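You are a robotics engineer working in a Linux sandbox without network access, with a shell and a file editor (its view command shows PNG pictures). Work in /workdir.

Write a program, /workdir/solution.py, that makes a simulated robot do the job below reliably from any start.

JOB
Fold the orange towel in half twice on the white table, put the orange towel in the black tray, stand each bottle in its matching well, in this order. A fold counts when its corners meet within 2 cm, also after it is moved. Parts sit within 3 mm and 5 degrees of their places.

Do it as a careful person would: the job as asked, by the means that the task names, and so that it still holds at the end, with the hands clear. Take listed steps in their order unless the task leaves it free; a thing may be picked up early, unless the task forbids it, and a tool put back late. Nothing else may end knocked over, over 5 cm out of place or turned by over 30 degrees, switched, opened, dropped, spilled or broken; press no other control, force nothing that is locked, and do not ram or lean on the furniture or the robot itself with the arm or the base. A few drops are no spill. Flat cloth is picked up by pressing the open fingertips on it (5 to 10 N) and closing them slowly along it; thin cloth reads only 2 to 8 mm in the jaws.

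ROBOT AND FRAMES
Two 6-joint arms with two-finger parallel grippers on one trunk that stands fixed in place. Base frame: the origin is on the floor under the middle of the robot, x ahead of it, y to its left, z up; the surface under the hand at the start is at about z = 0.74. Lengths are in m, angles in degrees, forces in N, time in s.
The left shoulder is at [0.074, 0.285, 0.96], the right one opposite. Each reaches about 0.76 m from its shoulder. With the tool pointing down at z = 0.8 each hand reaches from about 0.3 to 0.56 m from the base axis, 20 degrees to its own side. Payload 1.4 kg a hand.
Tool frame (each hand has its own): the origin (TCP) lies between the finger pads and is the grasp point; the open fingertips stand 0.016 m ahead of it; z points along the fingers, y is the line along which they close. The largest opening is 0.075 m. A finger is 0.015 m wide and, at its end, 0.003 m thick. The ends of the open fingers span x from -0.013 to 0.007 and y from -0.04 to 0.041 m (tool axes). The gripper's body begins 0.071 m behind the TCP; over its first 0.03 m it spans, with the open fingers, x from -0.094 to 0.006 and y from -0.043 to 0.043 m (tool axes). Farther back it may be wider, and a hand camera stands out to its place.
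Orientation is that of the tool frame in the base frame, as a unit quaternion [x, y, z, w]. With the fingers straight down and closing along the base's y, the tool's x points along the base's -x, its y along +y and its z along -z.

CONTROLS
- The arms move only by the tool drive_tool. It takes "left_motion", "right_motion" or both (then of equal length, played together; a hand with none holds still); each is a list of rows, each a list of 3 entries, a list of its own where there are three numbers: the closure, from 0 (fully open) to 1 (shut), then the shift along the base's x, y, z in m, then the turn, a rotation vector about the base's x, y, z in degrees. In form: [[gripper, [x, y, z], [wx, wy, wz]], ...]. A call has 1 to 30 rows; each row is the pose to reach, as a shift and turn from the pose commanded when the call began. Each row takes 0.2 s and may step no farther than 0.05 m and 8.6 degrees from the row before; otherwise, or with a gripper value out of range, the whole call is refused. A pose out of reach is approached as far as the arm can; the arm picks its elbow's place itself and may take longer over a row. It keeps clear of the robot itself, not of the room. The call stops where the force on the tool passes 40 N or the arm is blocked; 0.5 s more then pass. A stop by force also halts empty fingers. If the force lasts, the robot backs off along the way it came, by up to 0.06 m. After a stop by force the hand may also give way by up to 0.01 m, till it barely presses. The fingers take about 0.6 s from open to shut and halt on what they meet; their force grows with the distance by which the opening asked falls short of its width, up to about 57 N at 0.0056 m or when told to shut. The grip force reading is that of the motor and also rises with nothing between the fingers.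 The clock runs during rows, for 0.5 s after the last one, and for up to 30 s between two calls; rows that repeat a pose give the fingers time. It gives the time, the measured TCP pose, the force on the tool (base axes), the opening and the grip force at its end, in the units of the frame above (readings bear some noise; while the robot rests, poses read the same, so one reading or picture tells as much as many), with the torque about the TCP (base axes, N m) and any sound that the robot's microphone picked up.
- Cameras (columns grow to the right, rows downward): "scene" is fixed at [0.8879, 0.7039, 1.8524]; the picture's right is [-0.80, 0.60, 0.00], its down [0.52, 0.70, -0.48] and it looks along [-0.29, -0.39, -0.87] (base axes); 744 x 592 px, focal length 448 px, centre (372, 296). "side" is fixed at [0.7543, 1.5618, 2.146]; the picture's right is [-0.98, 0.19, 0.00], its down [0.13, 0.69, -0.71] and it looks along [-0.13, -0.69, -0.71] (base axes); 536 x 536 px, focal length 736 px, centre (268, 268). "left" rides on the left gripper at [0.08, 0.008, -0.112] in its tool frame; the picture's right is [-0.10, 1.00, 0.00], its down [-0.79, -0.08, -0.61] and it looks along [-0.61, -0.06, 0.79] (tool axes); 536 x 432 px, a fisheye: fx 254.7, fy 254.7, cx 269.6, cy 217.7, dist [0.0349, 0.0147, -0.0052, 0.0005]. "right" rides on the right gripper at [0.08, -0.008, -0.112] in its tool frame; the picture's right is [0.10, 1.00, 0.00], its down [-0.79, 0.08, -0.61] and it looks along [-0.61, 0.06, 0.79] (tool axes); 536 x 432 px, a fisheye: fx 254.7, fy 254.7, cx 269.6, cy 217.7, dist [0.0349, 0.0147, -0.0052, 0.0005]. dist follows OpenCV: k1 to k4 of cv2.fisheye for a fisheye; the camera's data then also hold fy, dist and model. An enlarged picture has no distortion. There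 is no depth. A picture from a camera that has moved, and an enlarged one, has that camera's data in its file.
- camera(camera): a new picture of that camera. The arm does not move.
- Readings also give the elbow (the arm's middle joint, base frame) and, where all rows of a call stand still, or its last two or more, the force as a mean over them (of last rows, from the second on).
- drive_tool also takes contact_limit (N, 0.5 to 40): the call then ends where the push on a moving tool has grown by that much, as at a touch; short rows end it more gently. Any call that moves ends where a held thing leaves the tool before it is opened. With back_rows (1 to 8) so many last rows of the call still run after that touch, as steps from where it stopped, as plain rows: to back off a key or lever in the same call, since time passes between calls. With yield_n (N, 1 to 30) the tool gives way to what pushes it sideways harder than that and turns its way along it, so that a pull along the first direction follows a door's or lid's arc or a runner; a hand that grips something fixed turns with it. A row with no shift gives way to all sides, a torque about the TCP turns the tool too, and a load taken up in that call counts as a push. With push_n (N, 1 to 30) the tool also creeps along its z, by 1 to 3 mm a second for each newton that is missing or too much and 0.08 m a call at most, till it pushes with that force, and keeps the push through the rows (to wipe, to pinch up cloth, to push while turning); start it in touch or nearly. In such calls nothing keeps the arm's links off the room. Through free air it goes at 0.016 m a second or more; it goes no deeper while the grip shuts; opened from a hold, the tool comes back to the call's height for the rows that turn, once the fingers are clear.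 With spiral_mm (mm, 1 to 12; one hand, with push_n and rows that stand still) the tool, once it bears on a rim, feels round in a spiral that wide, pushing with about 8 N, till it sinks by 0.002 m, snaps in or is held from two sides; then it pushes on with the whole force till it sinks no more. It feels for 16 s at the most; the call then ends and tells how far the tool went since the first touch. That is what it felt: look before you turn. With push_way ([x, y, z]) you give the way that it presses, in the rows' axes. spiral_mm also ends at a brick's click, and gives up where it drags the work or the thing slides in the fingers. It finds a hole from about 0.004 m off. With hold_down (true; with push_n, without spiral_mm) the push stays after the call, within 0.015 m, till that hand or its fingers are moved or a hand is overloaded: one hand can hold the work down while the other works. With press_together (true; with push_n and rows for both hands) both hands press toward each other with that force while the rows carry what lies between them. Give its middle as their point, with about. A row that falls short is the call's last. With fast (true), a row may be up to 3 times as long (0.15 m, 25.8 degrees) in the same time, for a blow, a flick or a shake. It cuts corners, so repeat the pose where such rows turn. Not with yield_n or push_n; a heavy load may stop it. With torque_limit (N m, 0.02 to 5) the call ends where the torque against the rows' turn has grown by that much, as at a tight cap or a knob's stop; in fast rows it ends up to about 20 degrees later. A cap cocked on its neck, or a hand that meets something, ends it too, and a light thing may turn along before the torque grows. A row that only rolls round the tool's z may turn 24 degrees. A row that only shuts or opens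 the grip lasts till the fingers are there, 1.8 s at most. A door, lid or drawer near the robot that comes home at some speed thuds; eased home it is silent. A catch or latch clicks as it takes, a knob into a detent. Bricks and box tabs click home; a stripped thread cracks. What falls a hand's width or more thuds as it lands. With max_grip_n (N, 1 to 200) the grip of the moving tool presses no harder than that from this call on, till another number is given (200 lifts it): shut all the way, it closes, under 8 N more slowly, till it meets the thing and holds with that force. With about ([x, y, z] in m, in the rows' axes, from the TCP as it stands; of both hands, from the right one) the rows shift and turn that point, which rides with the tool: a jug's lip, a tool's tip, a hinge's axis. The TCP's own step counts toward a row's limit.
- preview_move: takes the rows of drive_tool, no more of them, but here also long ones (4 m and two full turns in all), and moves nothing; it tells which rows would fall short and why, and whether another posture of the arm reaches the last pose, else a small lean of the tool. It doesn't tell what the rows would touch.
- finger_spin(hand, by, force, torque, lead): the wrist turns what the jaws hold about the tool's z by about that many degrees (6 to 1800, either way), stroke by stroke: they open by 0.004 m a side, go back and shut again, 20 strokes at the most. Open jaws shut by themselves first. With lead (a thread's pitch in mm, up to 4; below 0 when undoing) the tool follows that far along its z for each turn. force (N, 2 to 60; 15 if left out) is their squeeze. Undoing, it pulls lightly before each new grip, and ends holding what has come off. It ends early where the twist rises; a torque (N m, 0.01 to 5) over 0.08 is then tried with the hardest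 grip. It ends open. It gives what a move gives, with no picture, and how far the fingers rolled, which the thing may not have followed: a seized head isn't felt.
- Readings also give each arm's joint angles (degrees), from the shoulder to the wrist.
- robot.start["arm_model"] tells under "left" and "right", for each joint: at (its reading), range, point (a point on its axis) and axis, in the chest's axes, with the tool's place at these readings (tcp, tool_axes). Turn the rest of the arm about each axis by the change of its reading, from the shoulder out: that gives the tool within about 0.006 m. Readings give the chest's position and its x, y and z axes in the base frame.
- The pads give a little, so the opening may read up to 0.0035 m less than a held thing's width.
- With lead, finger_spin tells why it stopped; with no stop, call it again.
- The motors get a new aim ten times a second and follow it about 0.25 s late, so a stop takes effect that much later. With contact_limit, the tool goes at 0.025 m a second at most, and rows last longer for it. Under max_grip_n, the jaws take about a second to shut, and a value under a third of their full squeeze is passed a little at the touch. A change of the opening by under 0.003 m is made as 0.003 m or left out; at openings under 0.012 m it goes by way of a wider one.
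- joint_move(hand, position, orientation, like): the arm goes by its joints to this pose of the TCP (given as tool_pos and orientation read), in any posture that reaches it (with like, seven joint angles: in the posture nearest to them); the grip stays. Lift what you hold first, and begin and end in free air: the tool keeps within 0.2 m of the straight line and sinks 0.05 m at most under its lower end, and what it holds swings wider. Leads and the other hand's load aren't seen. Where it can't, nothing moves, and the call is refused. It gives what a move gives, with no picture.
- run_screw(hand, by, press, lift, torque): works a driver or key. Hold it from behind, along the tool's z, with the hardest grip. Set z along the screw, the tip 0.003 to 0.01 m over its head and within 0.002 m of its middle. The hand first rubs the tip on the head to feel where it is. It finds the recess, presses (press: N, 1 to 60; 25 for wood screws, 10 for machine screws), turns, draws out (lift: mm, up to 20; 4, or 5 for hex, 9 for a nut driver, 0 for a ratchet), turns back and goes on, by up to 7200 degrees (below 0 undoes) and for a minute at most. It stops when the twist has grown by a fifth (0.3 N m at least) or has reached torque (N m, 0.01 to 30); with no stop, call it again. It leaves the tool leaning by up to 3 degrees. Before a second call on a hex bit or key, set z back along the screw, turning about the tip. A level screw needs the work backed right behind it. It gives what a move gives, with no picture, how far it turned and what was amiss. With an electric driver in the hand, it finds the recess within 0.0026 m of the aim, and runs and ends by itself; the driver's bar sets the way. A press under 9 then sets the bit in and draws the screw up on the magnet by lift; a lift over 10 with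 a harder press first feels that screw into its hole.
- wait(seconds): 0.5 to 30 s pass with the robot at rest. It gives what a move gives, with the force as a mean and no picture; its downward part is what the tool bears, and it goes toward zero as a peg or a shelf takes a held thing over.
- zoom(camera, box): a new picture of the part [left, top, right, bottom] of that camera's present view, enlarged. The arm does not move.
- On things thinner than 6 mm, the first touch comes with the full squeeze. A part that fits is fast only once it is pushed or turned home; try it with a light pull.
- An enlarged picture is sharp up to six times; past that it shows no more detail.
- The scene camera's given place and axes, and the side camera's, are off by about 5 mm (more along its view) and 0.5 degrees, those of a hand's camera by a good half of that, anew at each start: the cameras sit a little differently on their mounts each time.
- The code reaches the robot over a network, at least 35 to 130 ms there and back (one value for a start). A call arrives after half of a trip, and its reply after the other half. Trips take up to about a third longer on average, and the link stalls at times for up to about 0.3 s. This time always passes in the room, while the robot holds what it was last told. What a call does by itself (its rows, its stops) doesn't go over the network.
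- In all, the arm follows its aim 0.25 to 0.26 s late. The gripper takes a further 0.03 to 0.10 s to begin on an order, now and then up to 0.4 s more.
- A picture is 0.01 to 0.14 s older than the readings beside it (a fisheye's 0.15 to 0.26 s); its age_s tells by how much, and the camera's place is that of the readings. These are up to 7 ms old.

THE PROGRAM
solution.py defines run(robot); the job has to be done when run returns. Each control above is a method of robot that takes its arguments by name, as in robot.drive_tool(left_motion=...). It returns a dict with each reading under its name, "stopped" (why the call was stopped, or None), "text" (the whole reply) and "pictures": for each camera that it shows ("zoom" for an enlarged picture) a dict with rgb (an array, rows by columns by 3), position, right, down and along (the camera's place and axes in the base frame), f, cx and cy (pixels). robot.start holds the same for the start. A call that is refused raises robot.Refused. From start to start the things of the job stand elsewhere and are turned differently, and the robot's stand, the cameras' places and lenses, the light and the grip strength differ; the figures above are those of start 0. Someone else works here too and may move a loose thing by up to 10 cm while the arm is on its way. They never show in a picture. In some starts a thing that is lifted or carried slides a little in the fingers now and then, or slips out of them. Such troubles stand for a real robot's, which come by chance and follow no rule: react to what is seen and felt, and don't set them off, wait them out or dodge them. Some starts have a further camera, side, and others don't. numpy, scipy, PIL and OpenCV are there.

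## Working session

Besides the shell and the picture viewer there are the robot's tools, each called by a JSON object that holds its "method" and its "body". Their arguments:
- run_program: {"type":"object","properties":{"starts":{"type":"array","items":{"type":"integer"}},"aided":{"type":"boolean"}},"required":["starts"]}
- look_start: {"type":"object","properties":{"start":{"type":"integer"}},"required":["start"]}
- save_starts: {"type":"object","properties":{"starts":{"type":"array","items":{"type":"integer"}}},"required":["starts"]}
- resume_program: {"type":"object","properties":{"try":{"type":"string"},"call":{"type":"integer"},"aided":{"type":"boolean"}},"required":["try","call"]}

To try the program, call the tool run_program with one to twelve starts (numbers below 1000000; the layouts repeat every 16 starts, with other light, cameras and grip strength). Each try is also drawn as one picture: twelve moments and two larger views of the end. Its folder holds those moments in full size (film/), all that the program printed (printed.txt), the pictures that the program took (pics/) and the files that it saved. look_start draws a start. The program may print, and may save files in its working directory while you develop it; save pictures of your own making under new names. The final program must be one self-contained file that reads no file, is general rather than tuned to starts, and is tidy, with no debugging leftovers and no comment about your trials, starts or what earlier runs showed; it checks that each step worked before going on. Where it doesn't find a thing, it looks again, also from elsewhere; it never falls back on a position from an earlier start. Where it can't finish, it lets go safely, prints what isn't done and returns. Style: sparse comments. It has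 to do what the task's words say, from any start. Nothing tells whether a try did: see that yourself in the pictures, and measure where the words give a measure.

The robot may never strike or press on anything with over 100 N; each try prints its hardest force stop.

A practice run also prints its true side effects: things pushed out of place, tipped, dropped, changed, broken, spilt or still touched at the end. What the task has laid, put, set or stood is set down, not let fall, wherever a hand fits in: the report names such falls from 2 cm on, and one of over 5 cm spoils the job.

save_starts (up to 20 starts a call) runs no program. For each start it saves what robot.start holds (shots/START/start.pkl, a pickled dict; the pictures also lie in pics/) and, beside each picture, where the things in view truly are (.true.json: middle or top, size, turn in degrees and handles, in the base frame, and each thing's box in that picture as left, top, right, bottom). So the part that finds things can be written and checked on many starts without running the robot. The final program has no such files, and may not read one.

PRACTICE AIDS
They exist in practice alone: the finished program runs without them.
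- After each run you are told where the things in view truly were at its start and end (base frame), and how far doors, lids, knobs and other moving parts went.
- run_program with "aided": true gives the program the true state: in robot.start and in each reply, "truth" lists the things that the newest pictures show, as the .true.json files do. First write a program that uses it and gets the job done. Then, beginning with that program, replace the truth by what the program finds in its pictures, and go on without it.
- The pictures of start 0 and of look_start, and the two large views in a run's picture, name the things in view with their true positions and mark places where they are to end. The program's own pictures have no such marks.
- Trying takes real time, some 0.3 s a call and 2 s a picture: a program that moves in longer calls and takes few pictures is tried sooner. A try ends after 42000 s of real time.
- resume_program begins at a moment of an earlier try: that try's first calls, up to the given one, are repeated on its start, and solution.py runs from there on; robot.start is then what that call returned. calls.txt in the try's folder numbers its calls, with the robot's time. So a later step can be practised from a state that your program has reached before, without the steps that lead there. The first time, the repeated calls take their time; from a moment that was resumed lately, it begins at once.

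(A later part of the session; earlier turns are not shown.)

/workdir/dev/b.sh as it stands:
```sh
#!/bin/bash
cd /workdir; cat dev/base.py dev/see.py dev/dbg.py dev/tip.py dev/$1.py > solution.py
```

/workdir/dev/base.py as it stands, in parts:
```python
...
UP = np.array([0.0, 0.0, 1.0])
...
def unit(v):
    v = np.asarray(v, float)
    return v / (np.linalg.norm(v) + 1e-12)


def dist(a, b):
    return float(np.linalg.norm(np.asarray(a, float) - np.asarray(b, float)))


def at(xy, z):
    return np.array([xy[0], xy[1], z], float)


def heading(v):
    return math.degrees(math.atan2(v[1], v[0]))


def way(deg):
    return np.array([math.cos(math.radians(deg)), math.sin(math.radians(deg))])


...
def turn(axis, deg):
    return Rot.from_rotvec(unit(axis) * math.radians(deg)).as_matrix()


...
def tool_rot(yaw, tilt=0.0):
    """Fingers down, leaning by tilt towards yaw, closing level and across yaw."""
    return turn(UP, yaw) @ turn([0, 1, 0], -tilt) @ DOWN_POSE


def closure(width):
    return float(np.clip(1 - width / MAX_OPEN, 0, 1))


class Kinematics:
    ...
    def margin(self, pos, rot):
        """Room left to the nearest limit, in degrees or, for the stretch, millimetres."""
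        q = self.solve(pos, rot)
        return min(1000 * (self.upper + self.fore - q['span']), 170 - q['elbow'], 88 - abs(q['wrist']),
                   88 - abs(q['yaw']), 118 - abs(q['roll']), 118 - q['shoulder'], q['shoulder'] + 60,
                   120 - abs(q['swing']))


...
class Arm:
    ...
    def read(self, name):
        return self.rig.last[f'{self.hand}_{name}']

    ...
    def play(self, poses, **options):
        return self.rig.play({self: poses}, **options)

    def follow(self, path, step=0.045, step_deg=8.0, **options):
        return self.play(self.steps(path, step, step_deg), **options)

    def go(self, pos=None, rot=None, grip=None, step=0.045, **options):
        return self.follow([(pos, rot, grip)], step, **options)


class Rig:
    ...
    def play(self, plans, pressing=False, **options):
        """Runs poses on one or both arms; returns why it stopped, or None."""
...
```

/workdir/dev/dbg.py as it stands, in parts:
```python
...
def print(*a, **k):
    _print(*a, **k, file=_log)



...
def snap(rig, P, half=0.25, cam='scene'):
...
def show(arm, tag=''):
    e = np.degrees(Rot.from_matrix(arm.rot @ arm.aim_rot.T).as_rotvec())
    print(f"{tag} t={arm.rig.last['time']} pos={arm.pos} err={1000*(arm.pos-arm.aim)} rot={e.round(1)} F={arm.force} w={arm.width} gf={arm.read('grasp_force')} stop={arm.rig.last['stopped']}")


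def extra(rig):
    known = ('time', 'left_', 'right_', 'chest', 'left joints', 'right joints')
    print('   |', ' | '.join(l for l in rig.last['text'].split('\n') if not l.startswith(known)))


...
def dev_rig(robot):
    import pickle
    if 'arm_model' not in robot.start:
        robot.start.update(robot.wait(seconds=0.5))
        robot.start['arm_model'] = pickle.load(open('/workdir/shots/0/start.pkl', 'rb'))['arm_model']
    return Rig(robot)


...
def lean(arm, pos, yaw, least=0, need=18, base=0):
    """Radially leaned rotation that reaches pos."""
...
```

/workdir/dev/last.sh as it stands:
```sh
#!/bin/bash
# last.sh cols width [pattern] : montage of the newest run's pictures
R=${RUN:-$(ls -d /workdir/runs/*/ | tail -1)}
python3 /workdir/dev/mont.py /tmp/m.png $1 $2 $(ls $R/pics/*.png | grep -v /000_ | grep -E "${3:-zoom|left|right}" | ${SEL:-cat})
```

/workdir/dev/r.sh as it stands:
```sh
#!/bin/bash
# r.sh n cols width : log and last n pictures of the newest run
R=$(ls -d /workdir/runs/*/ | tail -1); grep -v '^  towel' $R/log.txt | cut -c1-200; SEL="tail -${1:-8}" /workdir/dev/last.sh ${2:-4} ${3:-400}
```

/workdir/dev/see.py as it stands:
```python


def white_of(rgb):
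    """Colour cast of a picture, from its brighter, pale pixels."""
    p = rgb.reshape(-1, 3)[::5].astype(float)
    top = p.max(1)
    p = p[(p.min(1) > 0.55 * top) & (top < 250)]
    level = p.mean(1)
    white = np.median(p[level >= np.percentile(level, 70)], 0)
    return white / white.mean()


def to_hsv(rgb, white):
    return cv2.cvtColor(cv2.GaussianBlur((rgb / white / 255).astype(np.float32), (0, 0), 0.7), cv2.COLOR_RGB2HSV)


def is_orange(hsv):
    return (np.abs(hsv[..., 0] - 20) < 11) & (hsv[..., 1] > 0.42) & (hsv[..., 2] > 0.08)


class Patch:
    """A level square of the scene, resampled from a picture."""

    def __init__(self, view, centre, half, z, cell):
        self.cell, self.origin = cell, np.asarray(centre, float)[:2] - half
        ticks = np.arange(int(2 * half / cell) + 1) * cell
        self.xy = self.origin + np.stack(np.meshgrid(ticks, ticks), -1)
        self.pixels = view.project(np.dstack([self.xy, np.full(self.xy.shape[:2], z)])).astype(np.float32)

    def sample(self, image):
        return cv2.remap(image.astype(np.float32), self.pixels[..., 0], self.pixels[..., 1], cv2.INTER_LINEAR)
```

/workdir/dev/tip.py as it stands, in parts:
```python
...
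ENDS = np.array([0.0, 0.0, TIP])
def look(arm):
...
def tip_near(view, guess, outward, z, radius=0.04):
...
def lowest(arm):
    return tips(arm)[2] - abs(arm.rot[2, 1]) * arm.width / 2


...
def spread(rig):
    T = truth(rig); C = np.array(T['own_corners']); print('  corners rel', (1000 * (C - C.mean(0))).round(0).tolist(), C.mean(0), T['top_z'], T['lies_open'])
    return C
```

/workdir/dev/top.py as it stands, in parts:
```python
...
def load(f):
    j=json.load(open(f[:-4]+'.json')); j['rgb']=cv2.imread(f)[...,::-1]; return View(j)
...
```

View /tmp/m.png

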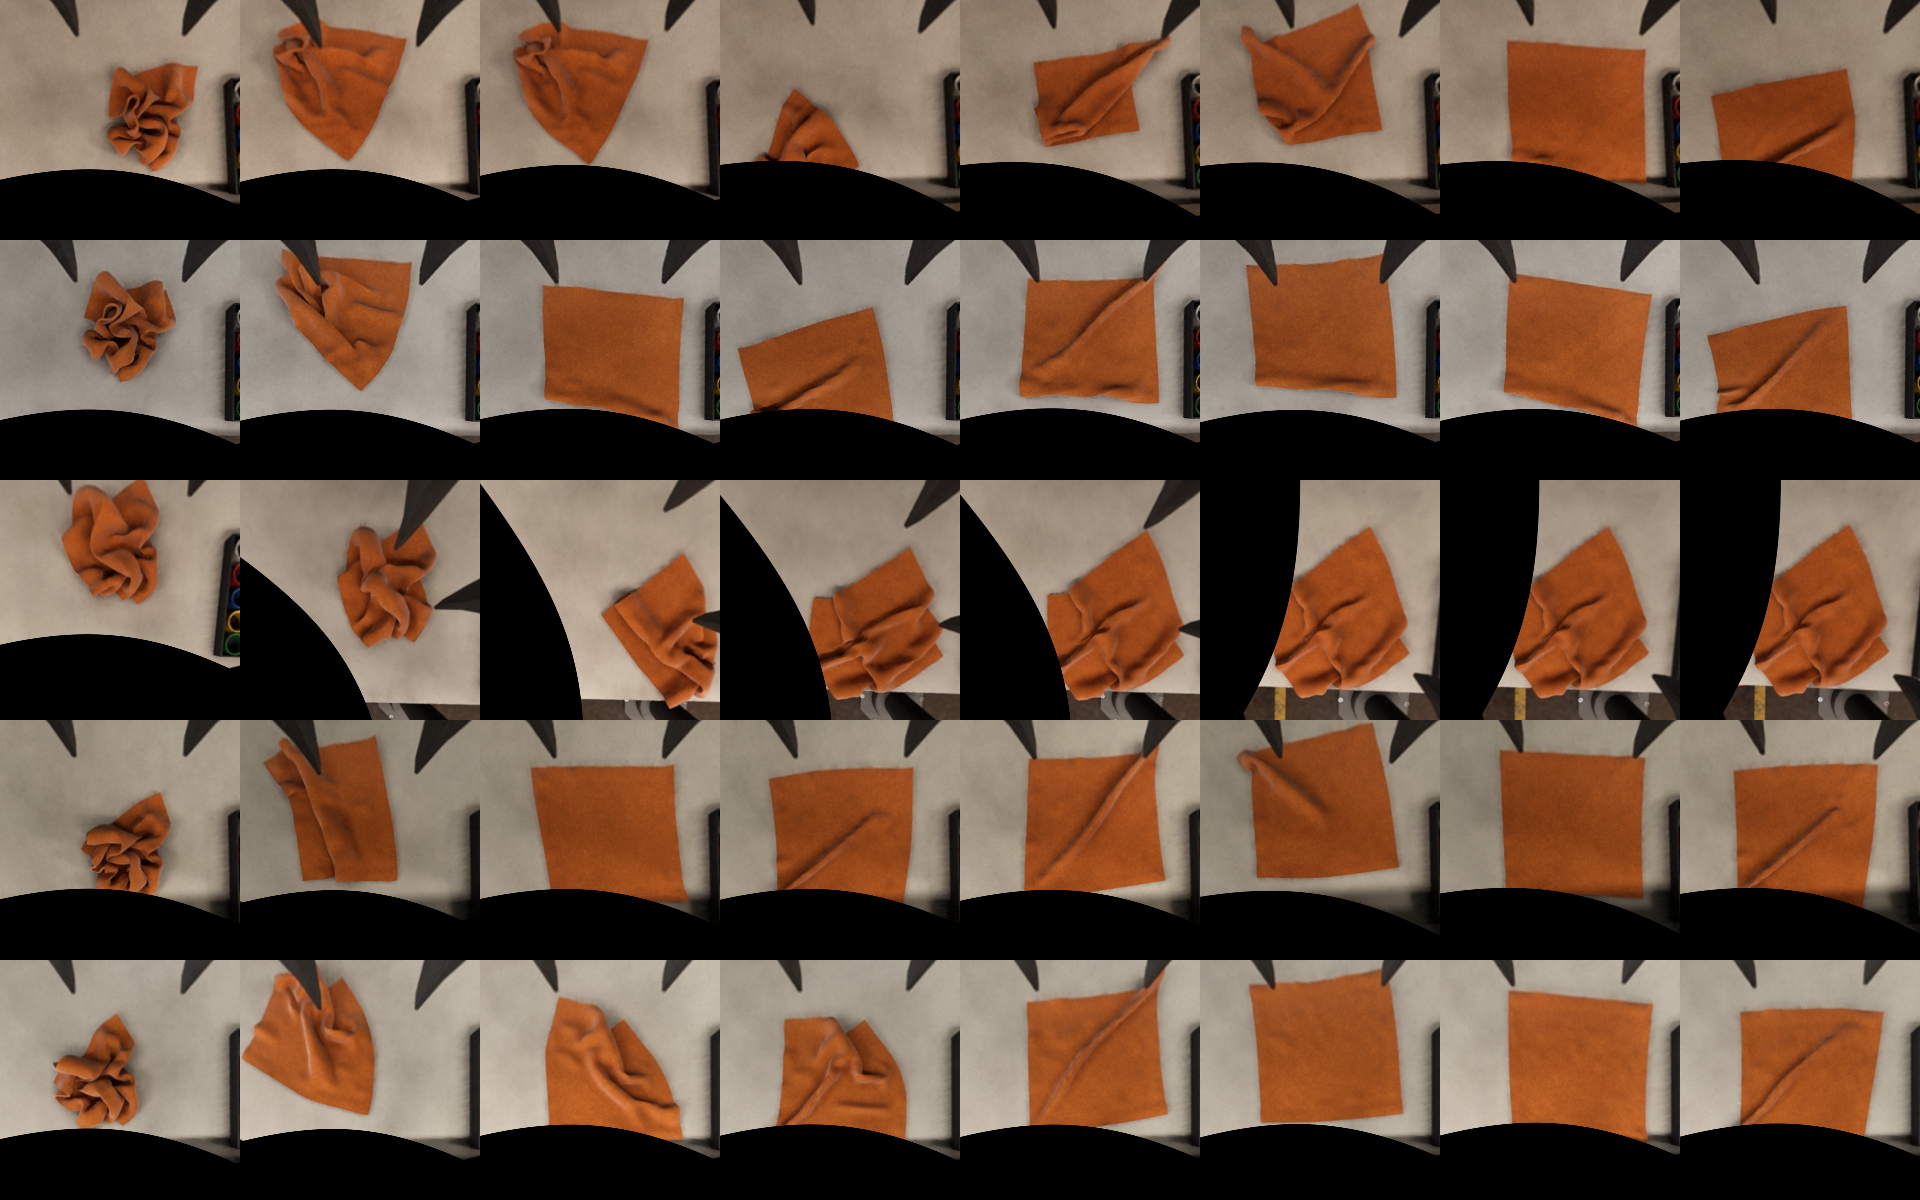

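```bash
cd /workdir; tail -3 runs/024_start7/calls.txt; cat > dev/e15.py <<'EOF'
def run(robot):
    rig = dev_rig(robot); L, R = rig.left, rig.right
    L.go([0.25, 0.5, 1.0], tool_rot(20, 10))
    C = spread(rig)[:, :2]
    a = C[2]; u = way(85); v = way(-5)
    p = a + u * SIDE + v * INSET
    rot = lambda hv, bank, pitch: turn(at(way(hv + 90), 0), -bank) @ tool_rot(hv + 90, pitch)
    R0 = rot(-5, BANK, 14)
    low = W / 2 * abs(R0[2, 1])
    tcp = lambda xy, z, Rr: at(xy, z) - Rr @ ENDS
    print('margin', R.kin.margin(tcp(p, 0.75, R0), R0))
    R.go(tcp(p, 0.86, R0), R0, closure(W))
    R.go(tcp(p, 0.775 + low, R0))
    seen = tip_near(look(R), a, unit(-u - v), 0.752); print('seen', seen - a)
    p = seen + u * SIDE + v * INSET + (R.aim - R.pos)[:2]
    R.go(tcp(p, 0.73 + low, R0), step=0.008, pressing=True); show(R); print(lowest(R))
    floor = lowest(R)
    look(R)
    R.play([(R.aim - UP * low * 0.7, R.aim_rot, 1.0)] * 2, pressing=True, max_grip_n=40); show(R)
    R.go(tcp(p, 0.78, R0), step=0.02); look(R); show(R)
    snap(rig, at(p, 0.77), 0.12); spread(rig)
    tray = np.array([0.37, -0.108])
    q = tray + [0, -0.09 + SIDE]
    pose = lambda xy, z, hv, bank, pitch: (tcp(xy, z, rot(hv, bank, pitch)), rot(hv, bank, pitch), None)
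    R.follow([pose(p + v * 0.03, 0.86, -5, 20, 18), pose(p + v * 0.09, 0.94, -5, 10, 30), pose(p + v * 0.08 - u * 0.03, 1.0, 0, 10, 30)], step=0.03)
    snap(rig, at(p + v * 0.08, 0.88), 0.18)
    R.follow([pose(q + [0.07, 0], 1.0, 0, 10, 10), pose(q + [0.07, 0], 0.94, 0, 5, 0)], step=0.03)
    snap(rig, at(q, 0.84), 0.18); spread(rig)
    R.follow([pose(q + [0.03, 0], 0.90, 0, 10, 0), pose(q + [-0.03, 0], 0.85, 0, 20, 0), pose(q + [-0.075, 0], 0.79, 0, 25, 0), pose(q + [-0.085, 0], floor + 0.017, 0, 25, 0)], step=0.02); show(R)
    snap(rig, at(q, 0.8), 0.18); spread(rig)
    R.go(grip=0.5); R.go(R.aim + [-0.01, 0, 0.01]); R.go(R.aim + [-0.04, 0, 0.08], step=0.02); R.go([0.3, -0.2, 1.0], tool_rot(30, 10), 0)
    snap(rig, at(tray, 0.76), 0.18); spread(rig)
    look(R)
SIDE, INSET, BANK, W = 0.07, 0.02, 22, 0.072
EOF
dev/b.sh e15
```

```text
140 200.0 s camera
141 201.2 s wait
142 201.3 s camera
```

{"method": "resume_program", "body": {"try": "024_start7", "call": 141, "aided": true}}

```text
start 7: the program ran to its end; ended at 233 s after 32 calls; force stops 0; side effects: none; picture: runs/025_start7/film.png
truly, at the start (base frame, m): orange towel middle [0.398, 0.407, 0.759], its own corners [[0.324, 0.462, 0.743], [0.294, 0.348, 0.743], [0.573, 0.357, 0.745], [0.408, 0.523, 0.743]], 31% lying open; white table top [0.55, 0.115, 0.74], turned -90.0 degrees; black tray top [0.37, -0.108, 0.744], turned -90.0 degrees; glaze bottle middle [0.327, -0.305, 0.795], turned 20.0 degrees; polish bottle middle [0.395, -0.37, 0.795], turned 10.0 degrees; sealant bottle middle [0.257, -0.414, 0.79], turned 83.0 degrees; compound bottle middle [0.481, -0.403, 0.79], turned 16.0 degrees; wax bottle middle [0.638, -0.307, 0.785], turned 86.0 degrees; black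 tray middle [0.37, -0.075, 0.755], turned -90.0 degrees
truly, at the end (base frame, m): orange towel middle [0.368, 0.243, 0.753], its own corners [[0.274, 0.176, 0.756], [0.273, 0.166, 0.749], [0.273, 0.164, 0.743], [0.28, 0.172, 0.765]], 26% lying open; white table top [0.55, 0.115, 0.74], turned -90.0 degrees; black tray top [0.37, -0.108, 0.744], turned -90.0 degrees; glaze bottle middle [0.327, -0.305, 0.795], turned 20.0 degrees; polish bottle middle [0.395, -0.37, 0.795], turned 10.0 degrees; sealant bottle middle [0.257, -0.414, 0.79], turned 83.0 degrees; compound bottle middle [0.481, -0.403, 0.79], turned 16.0 degrees; wax bottle middle [0.638, -0.307, 0.785], turned 86.0 degrees; black tray middle [0.37, -0.075, 0.755], turned -90.0 degrees
```

```bash
cd /workdir; dev/r.sh 10 5 380
```

```text
  corners rel [[-1.0, 7.0, 3.0], [-2.0, -3.0, -4.0], [-2.0, -5.0, -10.0], [5.0, 3.0, 12.0]] [0.275  0.1695 0.7532] 0.778 0.26
margin -3.1851269901793655
   ! right 206.3 astray [ -3.7939 -27.8414  10.7057] 4.4 right hand out of reach, approached as far as the arm can: row 10 (row 10: the arm can't take that pose from this posture; short by 0.028 m and
   ! right 207.3 astray [ -2.6939 -14.8414  28.7199] 0.7 right hand out of reach, approached as far as the arm can: row 2 (row 2: the arm can't take that pose from this posture; short by 0.033 m and 0
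seen [-0.0062  0.0118]
   ! right 209.8  [  3.3061 -22.9414  63.1199] 0.4 right hand out of reach, approached as far as the arm can: row 3 (row 3: the arm can't take that pose from this posture; short by 0.008 m and 0.0 deg
 t=209.8 pos=[0.2896 0.2177 0.821 ] err=[  3.3061 -22.9414  63.1199] rot=[ 0.1 -0.3  0.1] F=[-0.4 -0.1 -0.2] w=0.072 gf=0.2 stop=None
0.794002305675563
 t=213.3 pos=[0.2901 0.2161 0.8042] err=[  3.8061 -24.5414  55.76  ] rot=[-0.3 -0.5 -0.1] F=[-1.8 -8.   0.5] w=0.0008 gf=0.0 stop=None
   ! right 214.3 astray [  3.9061 -22.1414  29.9057] 1.0 right hand out of reach, approached as far as the arm can: row 2 (row 2: the arm can't take that pose from this posture; short by 0.016 m and 0
 t=215.4 pos=[0.2901 0.2184 0.8242] err=[-0.1 -0.1 -0.1] rot=[0. 0. 0.] F=[ 0.2 -0.2 -0.7] w=0.0008 gf=0.0 stop=None
  corners rel [[-1.0, 7.0, 3.0], [-2.0, -3.0, -4.0], [-2.0, -5.0, -10.0], [5.0, 3.0, 12.0]] [0.275  0.1695 0.7532] 0.778 0.26
   ! right 216.9 astray [ -74.7996   19.5678 -183.6459] 21.1 right hand out of reach, approached as far as the arm can: row 1 (row 1: the arm can't take that pose from this posture; short by 0.021 m a
  corners rel [[-1.0, 7.0, 3.0], [-2.0, -3.0, -4.0], [-2.0, -5.0, -10.0], [5.0, 3.0, 12.0]] [0.275  0.1695 0.7532] 0.778 0.26
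 t=224.9 pos=[ 0.277  -0.1287  0.8238] err=[-1.2381 -0.7    -1.7032] rot=[-0.1  0.6  0.1] F=[ 0.6  0.1 -0.9] w=0.0008 gf=0.1 stop=None
  corners rel [[-1.0, 7.0, 3.0], [-2.0, -3.0, -4.0], [-2.0, -5.0, -10.0], [5.0, 3.0, 12.0]] [0.275  0.1695 0.7532] 0.778 0.26
  corners rel [[-1.0, 7.0, 3.0], [-2.0, -3.0, -4.0], [-2.0, -5.0, -10.0], [5.0, 3.0, 12.0]] [0.275  0.1695 0.7532] 0.778 0.26
```

View /tmp/m.png

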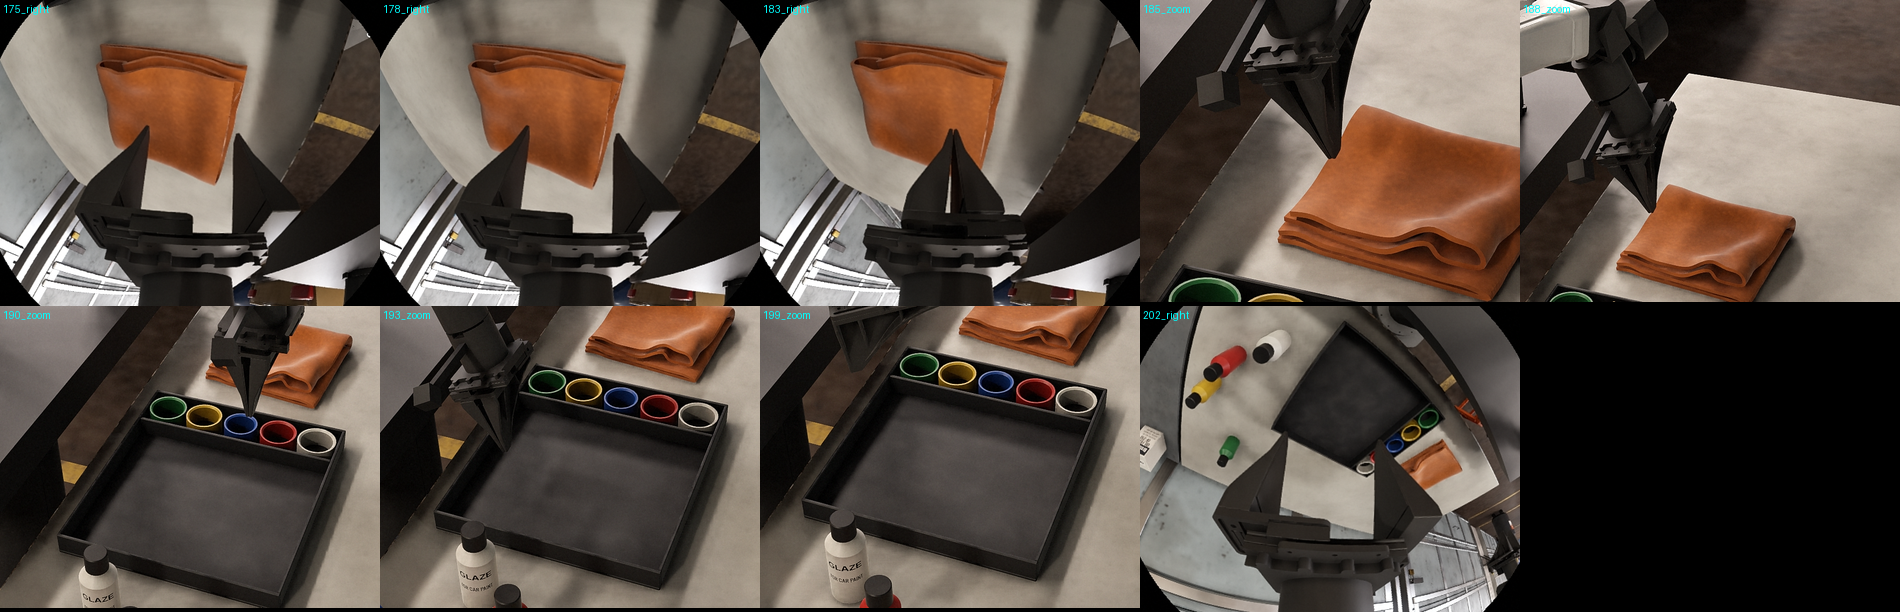

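```bash
cd /workdir; python3 - <<'EOF'
s=open('dev/e15.py').read()
s=s.replace("R0 = rot(-5, BANK, 14)","P0 = next(t for t in range(0, 46, 2) if R.kin.margin(at(p, 0.73) - rot(-5, BANK, t) @ ENDS, rot(-5, BANK, t)) > 25); print(P0)\n    R0 = rot(-5, BANK, P0)")
s=s.replace("-5, 20, 18)","-5, 20, P0 + 6)").replace("-5, 10, 30)","-5, 10, P0 + 16)").replace("1.0, 0, 10, 30)","1.0, 0, 10, P0 + 18)")
s=s.replace("1.0, 0, 10, 10)","1.0, 0, 10, P0)").replace("0.94, 0, 5, 0)","0.94, 0, 10, P0)").replace("0, 10, 0)","0, 15, P0)").replace("0, 20, 0)","0, 20, P0)").replace("0, 25, 0)","0, 25, P0)")
s=s.replace("R.go(tcp(p, 0.86, R0), R0, closure(W))","R.go(tcp(p - u * 0.04, 0.83, R0), R0, closure(W))")
open('dev/e15.py','w').write(s)
EOF
dev/b.sh e15
```

```text
(no output)
```

{"method": "resume_program", "body": {"try": "024_start7", "call": 141, "aided": true}}

```text
start 7: the program ran to its end; ended at 233 s after 32 calls; force stops 0; side effects: none; picture: runs/026_start7/film.png
truly, at the start (base frame, m): orange towel middle [0.398, 0.407, 0.759], its own corners [[0.324, 0.462, 0.743], [0.294, 0.348, 0.743], [0.573, 0.357, 0.745], [0.408, 0.523, 0.743]], 31% lying open; white table top [0.55, 0.115, 0.74], turned -90.0 degrees; black tray top [0.37, -0.108, 0.744], turned -90.0 degrees; glaze bottle middle [0.327, -0.305, 0.795], turned 20.0 degrees; polish bottle middle [0.395, -0.37, 0.795], turned 10.0 degrees; sealant bottle middle [0.257, -0.414, 0.79], turned 83.0 degrees; compound bottle middle [0.481, -0.403, 0.79], turned 16.0 degrees; wax bottle middle [0.638, -0.307, 0.785], turned 86.0 degrees; black tray middle [0.37, -0.075, 0.755], turned -90.0 degrees
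truly, at the end (base frame, m): orange towel middle [0.342, -0.125, 0.761], its own corners [[0.258, -0.191, 0.761], [0.255, -0.199, 0.75], [0.253, -0.194, 0.747], [0.249, -0.187, 0.766]], 24% lying open; white table top [0.55, 0.115, 0.74], turned -90.0 degrees; black tray top [0.37, -0.108, 0.744], turned -90.0 degrees; glaze bottle middle [0.327, -0.305, 0.795], turned 20.0 degrees; polish bottle middle [0.395, -0.37, 0.795], turned 10.0 degrees; sealant bottle middle [0.257, -0.414, 0.79], turned 83.0 degrees; compound bottle middle [0.481, -0.403, 0.79], turned 16.0 degrees; wax bottle middle [0.638, -0.307, 0.785], turned 86.0 degrees; black tray middle [0.37, -0.075, 0.755], turned -90.0 degrees
```

```bash
cd /workdir; dev/r.sh 10 5 380
```

```text
  corners rel [[-1.0, 7.0, 3.0], [-2.0, -3.0, -4.0], [-2.0, -5.0, -10.0], [5.0, 3.0, 12.0]] [0.275  0.1695 0.7532] 0.778 0.26
22
margin 31.888929012595547
seen [-0.0072  0.0108]
 t=210.2 pos=[0.2877 0.2314 0.7796] err=[ 2.2674 -6.8079 22.3594] rot=[-1.2 -0.6 -0.1] F=[ -3.4 -11.8   6.9] w=0.072 gf=0.1 stop=None
0.751887101047212
 t=213.4 pos=[0.2917 0.2475 0.774 ] err=[ 6.2674  9.2921 26.1995] rot=[ 2.6 -2.8 -0.2] F=[-0.7 -2.5  5.5] w=0.01 gf=24.4 stop=None
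 t=215.8 pos=[0.2883 0.2362 0.7915] err=[ 2.8674 -2.0079 -2.2547] rot=[-0.4 -1.  -0.4] F=[ 0.3  0.6 -1.2] w=0.008 gf=38.6 stop=None
  corners rel [[3.0, 2.0, 2.0], [-2.0, -7.0, -6.0], [-4.0, -1.0, -11.0], [4.0, 5.0, 15.0]] [0.2843 0.1738 0.793 ] 0.808 0.24
   ! right 218.4 astray [  9.3564  26.0484 -67.4705] 6.8 right hand out of reach, approached as far as the arm can: row 7 (row 7: the arm can't take that pose from this posture; short by 0.005 m and 1
  corners rel [[3.0, 2.0, 1.0], [-7.0, -10.0, -8.0], [-12.0, 0.0, -11.0], [16.0, 8.0, 18.0]] [ 0.4345 -0.191   0.961 ] 0.979 0.11
 t=225.7 pos=[ 0.278  -0.1313  0.7889] err=[-0.7305  2.6937  6.5679] rot=[1.5 0.7 0. ] F=[ 0.7 -1.3  2.6] w=0.008 gf=38.3 stop=None
  corners rel [[5.0, 2.0, 3.0], [-4.0, -7.0, -10.0], [-6.0, 0.0, -13.0], [4.0, 5.0, 18.0]] [ 0.2688 -0.193   0.7885] 0.807 0.23
  corners rel [[4.0, 2.0, 5.0], [1.0, -6.0, -6.0], [-1.0, -1.0, -9.0], [-5.0, 6.0, 10.0]] [ 0.2538 -0.1928  0.756 ] 0.786 0.24
```

View /tmp/m.png

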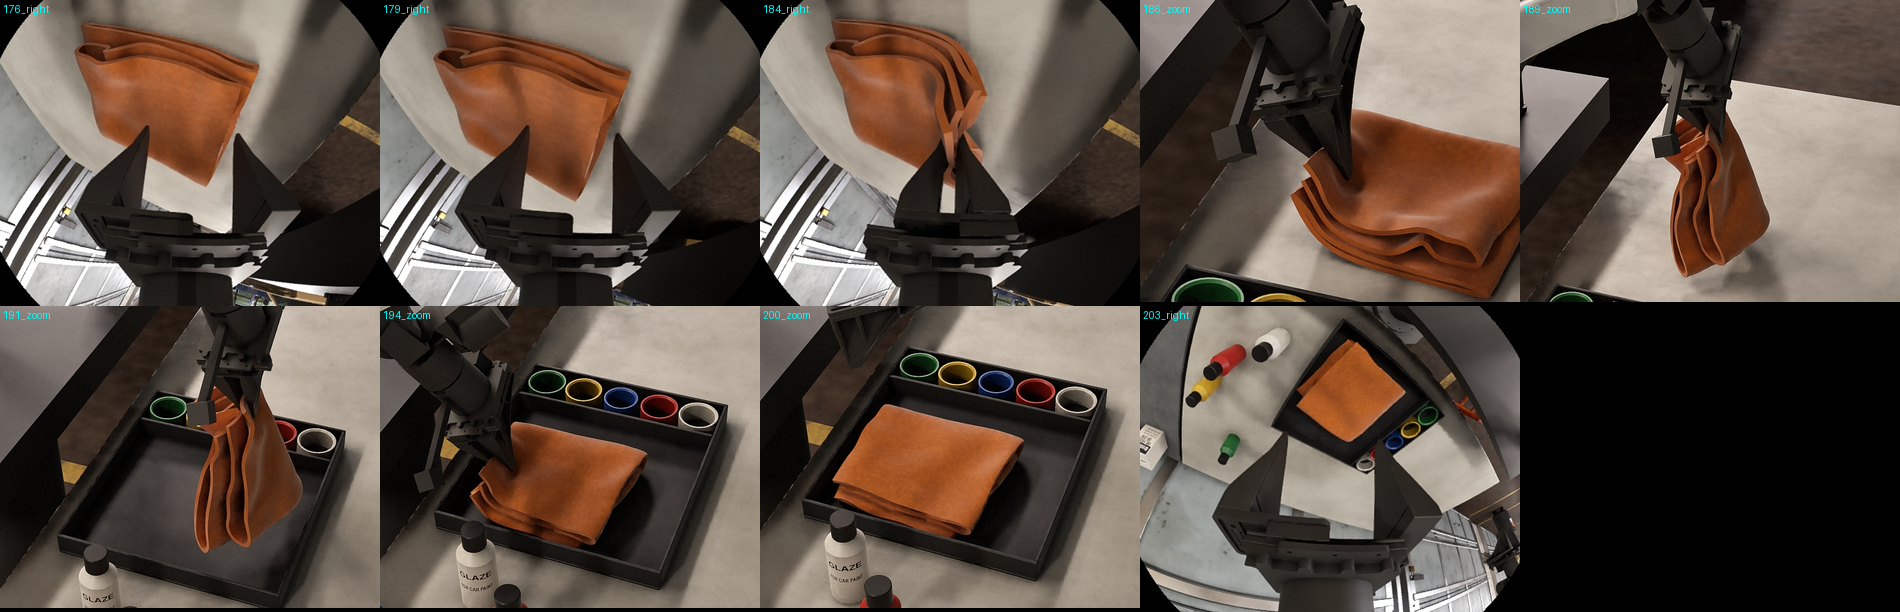

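```bash
cd /workdir
cat > dev/truths.py <<'EOF'
import json,glob,numpy as np
def things(s):
    T={}
    for f in glob.glob(f'/workdir/shots/{s}/pics/*.true.json'):
        for t in json.load(open(f))['things']: T[t['name']+('2' if t['name']=='black tray' and 'top' in t else '')]=t
    return T
EOF
python3 - <<'EOF'
import sys; sys.path.insert(0,'dev')
from truths import *
import cv2
col={'glaze':(230,230,230),'polish':(0,0,255),'sealant':(255,80,0),'compound':(0,220,220),'wax':(0,180,0)}
tiles=[]
for s in range(16):
    T=things(s); im=np.full((330,400,3),60,np.uint8)
    px=lambda p:(int(120-p[1]*400),int(330-p[0]*400+5))
    tb=T['white table']['top']
    cv2.rectangle(im,px([tb[0]-.355,tb[1]-.595]),px([tb[0]+.355,tb[1]+.595]),(120,120,120),-1)
    c=T['black tray']['middle']
    cv2.rectangle(im,px([c[0]-.14,c[1]-.155]),px([c[0]+.14,c[1]+.155]),(0,0,0),-1)
    for r in (.49,.6,.67): cv2.circle(im,px([.06,-.3]),int(r*400),(255,255,0),1)
    cv2.circle(im,px([.06,-.3]),4,(255,255,0),-1)
    for k,v in col.items():
        if k+' bottle' in T:
            m=T[k+' bottle']['middle']; cv2.circle(im,px(m),8,v,-1)
    cv2.putText(im,str(s),(3,20),0,0.7,(255,255,255),2)
    tiles.append(im)
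cv2.imwrite('/tmp/m.png',np.vstack([np.hstack(tiles[k:k+4]) for k in range(0,16,4)]))
print(things(0)['glaze bottle'], things(0)['black tray'],things(0)['black tray2'])
EOF
```

```text
Traceback (most recent call last):
  File "<stdin>", line 11, in <module>
KeyError: 'middle'
```

View /tmp/m.png

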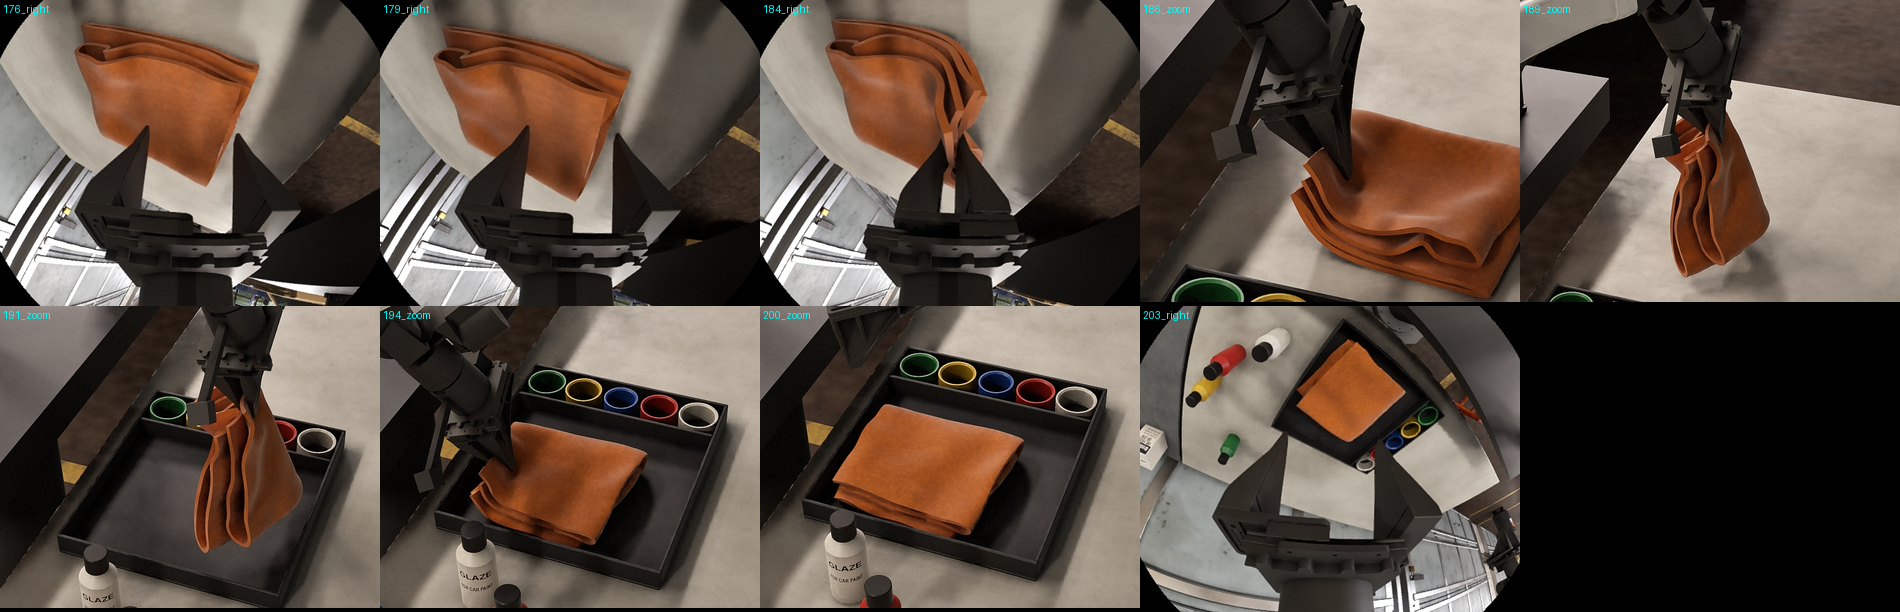

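```bash
cd /workdir; sed -i "s/and 'top' in t else/and 'centre' not in t else/" dev/truths.py; python3 - <<'EOF'
import sys; sys.path.insert(0,'dev')
from truths import *
import cv2
T=things(0); print(T['glaze bottle'], T['black tray'],T['black tray2'])
col={'glaze':(230,230,230),'polish':(0,0,255),'sealant':(255,80,0),'compound':(0,220,220),'wax':(0,180,0)}
tiles=[]
for s in range(16):
    T=things(s); im=np.full((300,360,3),60,np.uint8)
    px=lambda p:(int(100-p[1]*360),int(300-p[0]*360+5))
    tb=T['white table']['top']
    cv2.rectangle(im,px([tb[0]-.355,tb[1]-.595]),px([tb[0]+.355,tb[1]+.595]),(120,120,120),-1)
    c=T['black tray']['centre']
    cv2.rectangle(im,px([c[0]-.14,c[1]-.155]),px([c[0]+.14,c[1]+.155]),(0,0,0),-1)
    for r in (.49,.6,.67): cv2.circle(im,px([.06,-.3]),int(r*360),(255,255,0),1)
    cv2.circle(im,px([.06,-.3]),4,(255,255,0),-1)
    for k,v in col.items():
        if k+' bottle' in T:
            m=T[k+' bottle']['centre']; cv2.circle(im,px(m),7,v,-1)
    cv2.putText(im,str(s),(3,20),0,0.7,(255,255,255),2)
    tiles.append(im)
cv2.imwrite('/tmp/m2.png',np.vstack([np.hstack(tiles[k:k+4]) for k in range(0,16,4)]))
EOF
```

```text
{'name': 'glaze bottle', 'centre': [0.266, -0.332, 0.795], 'size': [0.042, 0.042, 0.11], 'yaw': 4.0, 'tilt': 0, 'foot_top_z': [0.74, 0.85], 'box': [12, 138, 74, 196]} {'name': 'black tray', 'centre': [0.37, -0.125, 0.755], 'size': [0.31, 0.28, 0.03], 'yaw': -90.0, 'tilt': 0, 'foot_top_z': [0.74, 0.77], 'box': [58, 75, 294, 265]} {'name': 'black tray', 'top': [0.37, -0.158, 0.744], 'size': [0.232, 0.268], 'yaw': -90.0}
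```

View /tmp/m2.png

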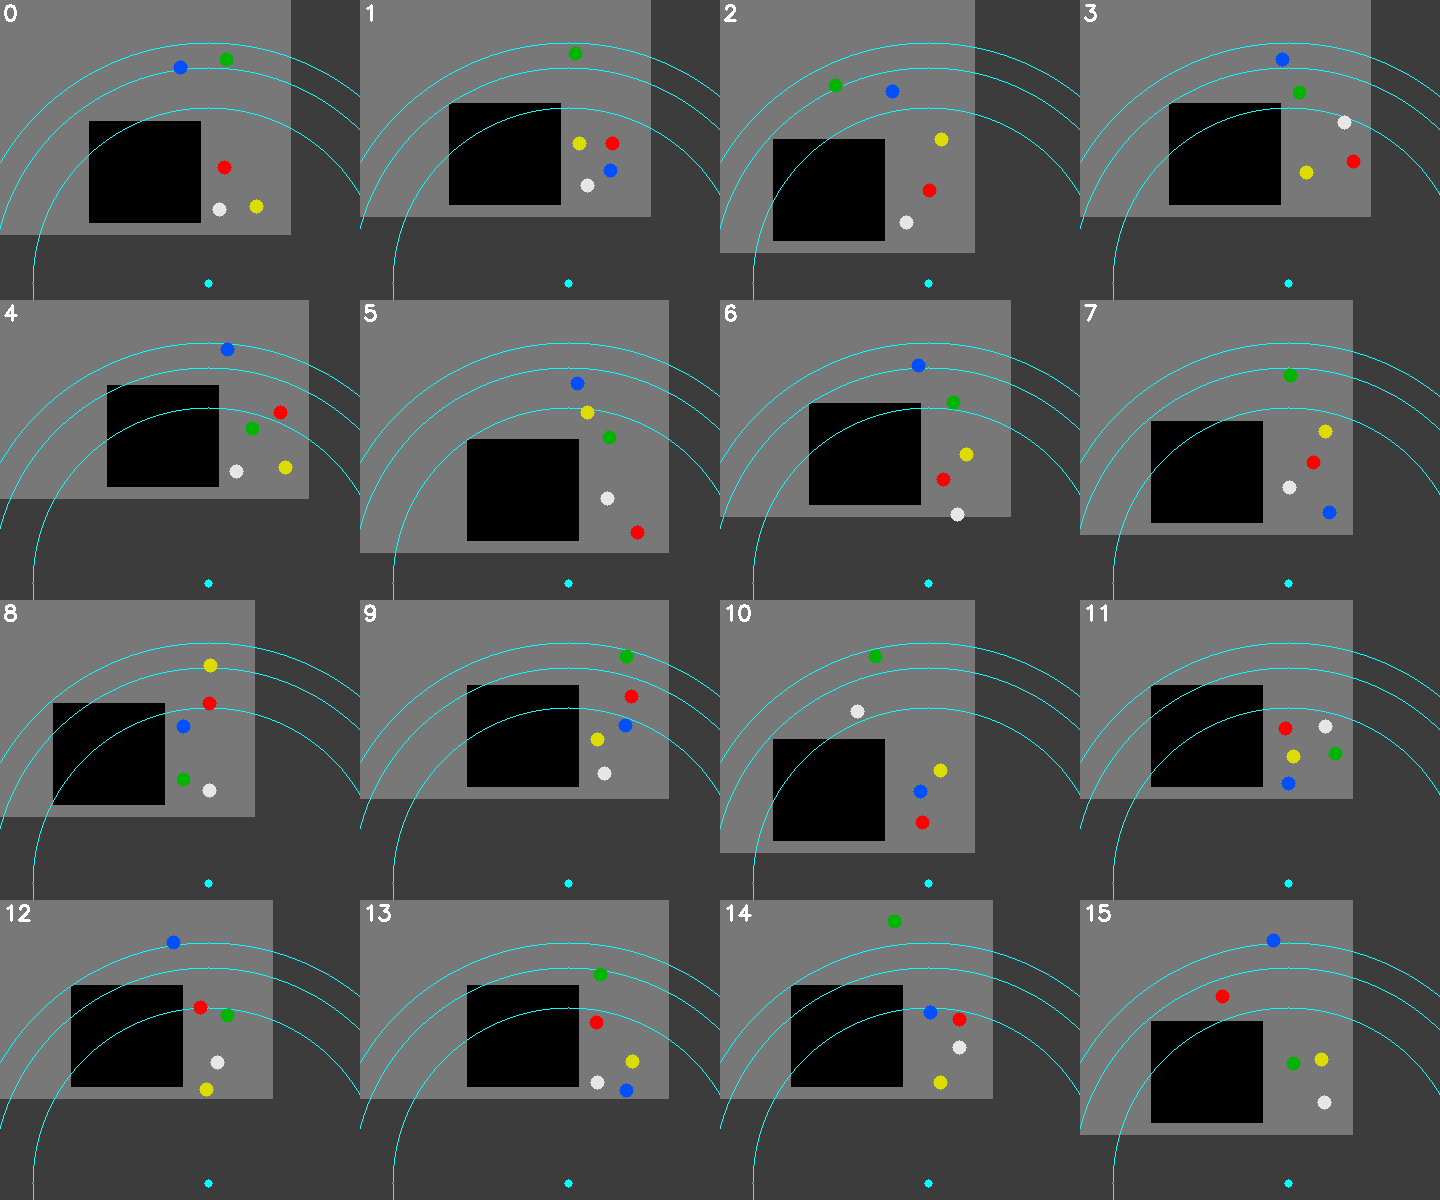

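```bash
cd /workdir; cat > dev/e16.py <<'EOF'
WELLS = {'wax': 0, 'compound': 1, 'sealant': 2, 'polish': 3, 'glaze': 4}
def run(robot):
    rig = Rig(robot); L, R = rig.left, rig.right
    T = {t['name']: t for t in robot.start['truth'] if 'centre' in t}
    tray = np.array(T['black tray']['centre'][:2])
    L.go([0.22, 0.42, 1.0], tool_rot(20, 10))
    for p, yaw, tilt in (((tray[0] + 0.0, tray[1] - 0.2, 1.08), 0, 15), ((tray[0] + 0.1, tray[1] - 0.1, 1.08), 10, 35), ((tray[0] - 0.02, tray[1] + 0.08, 0.92), 30, 20)):
        R.go(p, lean(R, p, yaw, tilt)); look(R)
    done = 0
    for name in sorted(WELLS, key=lambda n: dist(T[n + ' bottle']['centre'][:2], R.kin.base))[1:4]:
        b = T[name + ' bottle']; p = np.array(b['centre'][:2]); h = b['size'][2]
        w = tray + [(WELLS[name] - 2) * 0.053, 0.125]
        z = 0.74 + h - 0.035
        y0, y1 = heading(p - R.kin.base), heading(w - R.kin.base)
        tilt = next(t for t in range(0, 80, 3) if min(R.kin.margin(at(q, z + dz), tool_rot(y, t)) for q, y in ((p, y0), (w, y1)) for dz in (0, 0.12)) > 15)
        R0, R1 = tool_rot(y0, tilt), tool_rot(y1, tilt)
        print(name, 'tilt', tilt)
        R.go(at(R.aim, 0.97))
        R.follow([(at(p, z + 0.13), R0, 0), (at(p, z + 0.05), None, None)]); look(R)
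        R.go(at(p, z), step=0.02); look(R); show(R, 'at')
        if not done: robot.zoom(camera='right', box=[180, 60, 360, 280])
        R.play([(R.aim, R.aim_rot, 1.0)] * 2, max_grip_n=30); show(R, 'shut')
        R.go(at(p, z + 0.12), step=0.03); show(R, 'up'); look(R)
        R.follow([(at(w, z + 0.12), R1, None), (at(w, z + 0.045), None, None)], step=0.03); look(R); show(R, 'over')
        r = robot.zoom(camera='right', box=[170, 60, 370, 220]); print('   truth', [(t['centre'], t['tilt']) for t in r['truth'] if t['name'] == name + ' bottle'], 'well', w)
        if not done: snap(rig, at(w, 0.8), 0.08)
        R.go(at(w, z + 0.025), step=0.01, pressing=True); show(R, 'down')
        R.play([(R.aim, R.aim_rot, 1.0)] * 3, pressing=True, push_n=8, spiral_mm=9, push_way=[0, 0, -1]); show(R, 'spiral'); extra(rig)
        R.aim, R.aim_rot = R.pos, R.rot
        R.go(grip=closure(0.06)); R.go(R.aim + UP * 0.08, step=0.02); look(R)
        r = robot.camera(camera='scene'); print('   truth', [(t['centre'], t['tilt']) for t in r['truth'] if t['name'] == name + ' bottle'])
        done += 1
EOF
dev/b.sh e16
```

```text
(no output)
```

{"method": "run_program", "body": {"starts": [1,7,11], "aided": true}}

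```text
start 1: the program ran to its end; ended at 109 s after 79 calls; force stops 0; side effects: none; picture: runs/027_start1/film.png
truly, at the start (base frame, m): orange towel middle [0.506, 0.284, 0.761], its own corners [[0.497, 0.341, 0.743], [0.38, 0.297, 0.743], [0.609, 0.182, 0.745], [0.541, 0.387, 0.744]], 31% lying open; white table top [0.6, 0.065, 0.74], turned -90.0 degrees; black tray top [0.42, -0.158, 0.744], turned -90.0 degrees; glaze bottle middle [0.331, -0.355, 0.795], turned 174.0 degrees; polish bottle middle [0.449, -0.423, 0.795], turned 26.0 degrees; sealant bottle middle [0.375, -0.418, 0.79], turned -113.0 degrees; compound bottle middle [0.449, -0.331, 0.79], turned 153.0 degrees; wax bottle middle [0.698, -0.322, 0.785], turned 121.0 degrees; black tray middle [0.42, -0.125, 0.755], turned -90.0 degrees
truly, at the end (base frame, m): orange towel middle [0.506, 0.284, 0.761], its own corners [[0.497, 0.341, 0.743], [0.38, 0.297, 0.743], [0.609, 0.182, 0.745], [0.541, 0.387, 0.744]], 31% lying open; white table top [0.6, 0.065, 0.74], turned -90.0 degrees; black tray top [0.422, -0.161, 0.744], turned -91.0 degrees; glaze bottle middle [0.331, -0.355, 0.795], turned 174.0 degrees; polish bottle middle [0.477, -0.01, 0.799], turned 76.0 degrees; sealant bottle middle [0.423, -0.007, 0.794], turned -55.0 degrees; compound bottle middle [0.37, -0.008, 0.794], turned -159.0 degrees; wax bottle middle [0.698, -0.322, 0.785], turned 121.0 degrees; black tray middle [0.423, -0.128, 0.755], turned -91.0 degrees

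start 7: the program ran to its end; ended at 109 s after 79 calls; force stops 0; side effects: none; picture: runs/027_start7/film.png
truly, at the start (base frame, m): orange towel middle [0.398, 0.407, 0.759], its own corners [[0.324, 0.462, 0.743], [0.294, 0.348, 0.743], [0.573, 0.357, 0.745], [0.408, 0.523, 0.743]], 31% lying open; white table top [0.55, 0.115, 0.74], turned -90.0 degrees; black tray top [0.37, -0.108, 0.744], turned -90.0 degrees; glaze bottle middle [0.327, -0.305, 0.795], turned 20.0 degrees; polish bottle middle [0.395, -0.37, 0.795], turned 10.0 degrees; sealant bottle middle [0.257, -0.414, 0.79], turned 83.0 degrees; compound bottle middle [0.481, -0.403, 0.79], turned 16.0 degrees; wax bottle middle [0.638, -0.307, 0.785], turned 86.0 degrees; black tray middle [0.37, -0.075, 0.755], turned -90.0 degrees
truly, at the end (base frame, m): orange towel middle [0.398, 0.407, 0.759], its own corners [[0.324, 0.462, 0.743], [0.294, 0.348, 0.743], [0.573, 0.357, 0.745], [0.408, 0.523, 0.743]], 31% lying open; white table top [0.55, 0.115, 0.74], turned -90.0 degrees; black tray top [0.369, -0.109, 0.744], turned -90.0 degrees; glaze bottle middle [0.477, 0.042, 0.799], turned 64.0 degrees; polish bottle middle [0.424, 0.043, 0.799], turned 65.0 degrees; sealant bottle middle [0.257, -0.414, 0.79], turned 83.0 degrees; compound bottle middle [0.315, 0.045, 0.794], turned 85.0 degrees; wax bottle middle [0.638, -0.307, 0.785], turned 86.0 degrees; black tray middle [0.369, -0.076, 0.755], turned -90.0 degrees

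start 11: the program ran to its end; ended at 145 s after 79 calls; force stops 0; side effects: pk sealant on the floor; pk wax on the floor; picture: runs/027_start11/film.png
truly, at the start (base frame, m): orange towel middle [0.482, 0.33, 0.759], its own corners [[0.441, 0.406, 0.744], [0.368, 0.296, 0.743], [0.646, 0.242, 0.745], [0.479, 0.433, 0.747]], 32% lying open; white table top [0.65, 0.115, 0.74], turned -90.0 degrees; black tray top [0.47, -0.108, 0.744], turned -90.0 degrees; glaze bottle middle [0.496, -0.403, 0.795], turned -163.0 degrees; polish bottle middle [0.49, -0.294, 0.795], turned -110.0 degrees; sealant bottle middle [0.338, -0.301, 0.79], turned 148.0 degrees; compound bottle middle [0.413, -0.314, 0.79], turned 54.0 degrees; wax bottle middle [0.42, -0.432, 0.785], turned 91.0 degrees; black tray middle [0.47, -0.075, 0.755], turned -90.0 degrees
truly, at the end (base frame, m): orange towel middle [0.482, 0.33, 0.759], its own corners [[0.441, 0.406, 0.744], [0.368, 0.296, 0.743], [0.646, 0.242, 0.745], [0.479, 0.433, 0.747]], 32% lying open; white table top [0.65, 0.115, 0.74], turned -90.0 degrees; black tray top [0.31, -0.554, 0.744], turned -139.0 degrees; glaze bottle middle [0.496, -0.403, 0.795], turned -163.0 degrees; polish bottle middle [0.535, 0.049, 0.795], turned -72.0 degrees; sealant bottle middle [-0.334, -0.301, 0.018], turned 91.0 degrees; compound bottle middle [0.356, -0.273, 0.76], turned 57.0 degrees; wax bottle middle [-0.598, -0.991, 0.021], turned -129.0 degrees
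truly, parts that move: brown kit box lid flap turns from 90 (shut) to 0 (open) degrees: 0 at the start, 0 to 0 on the way, 0 at the end
```

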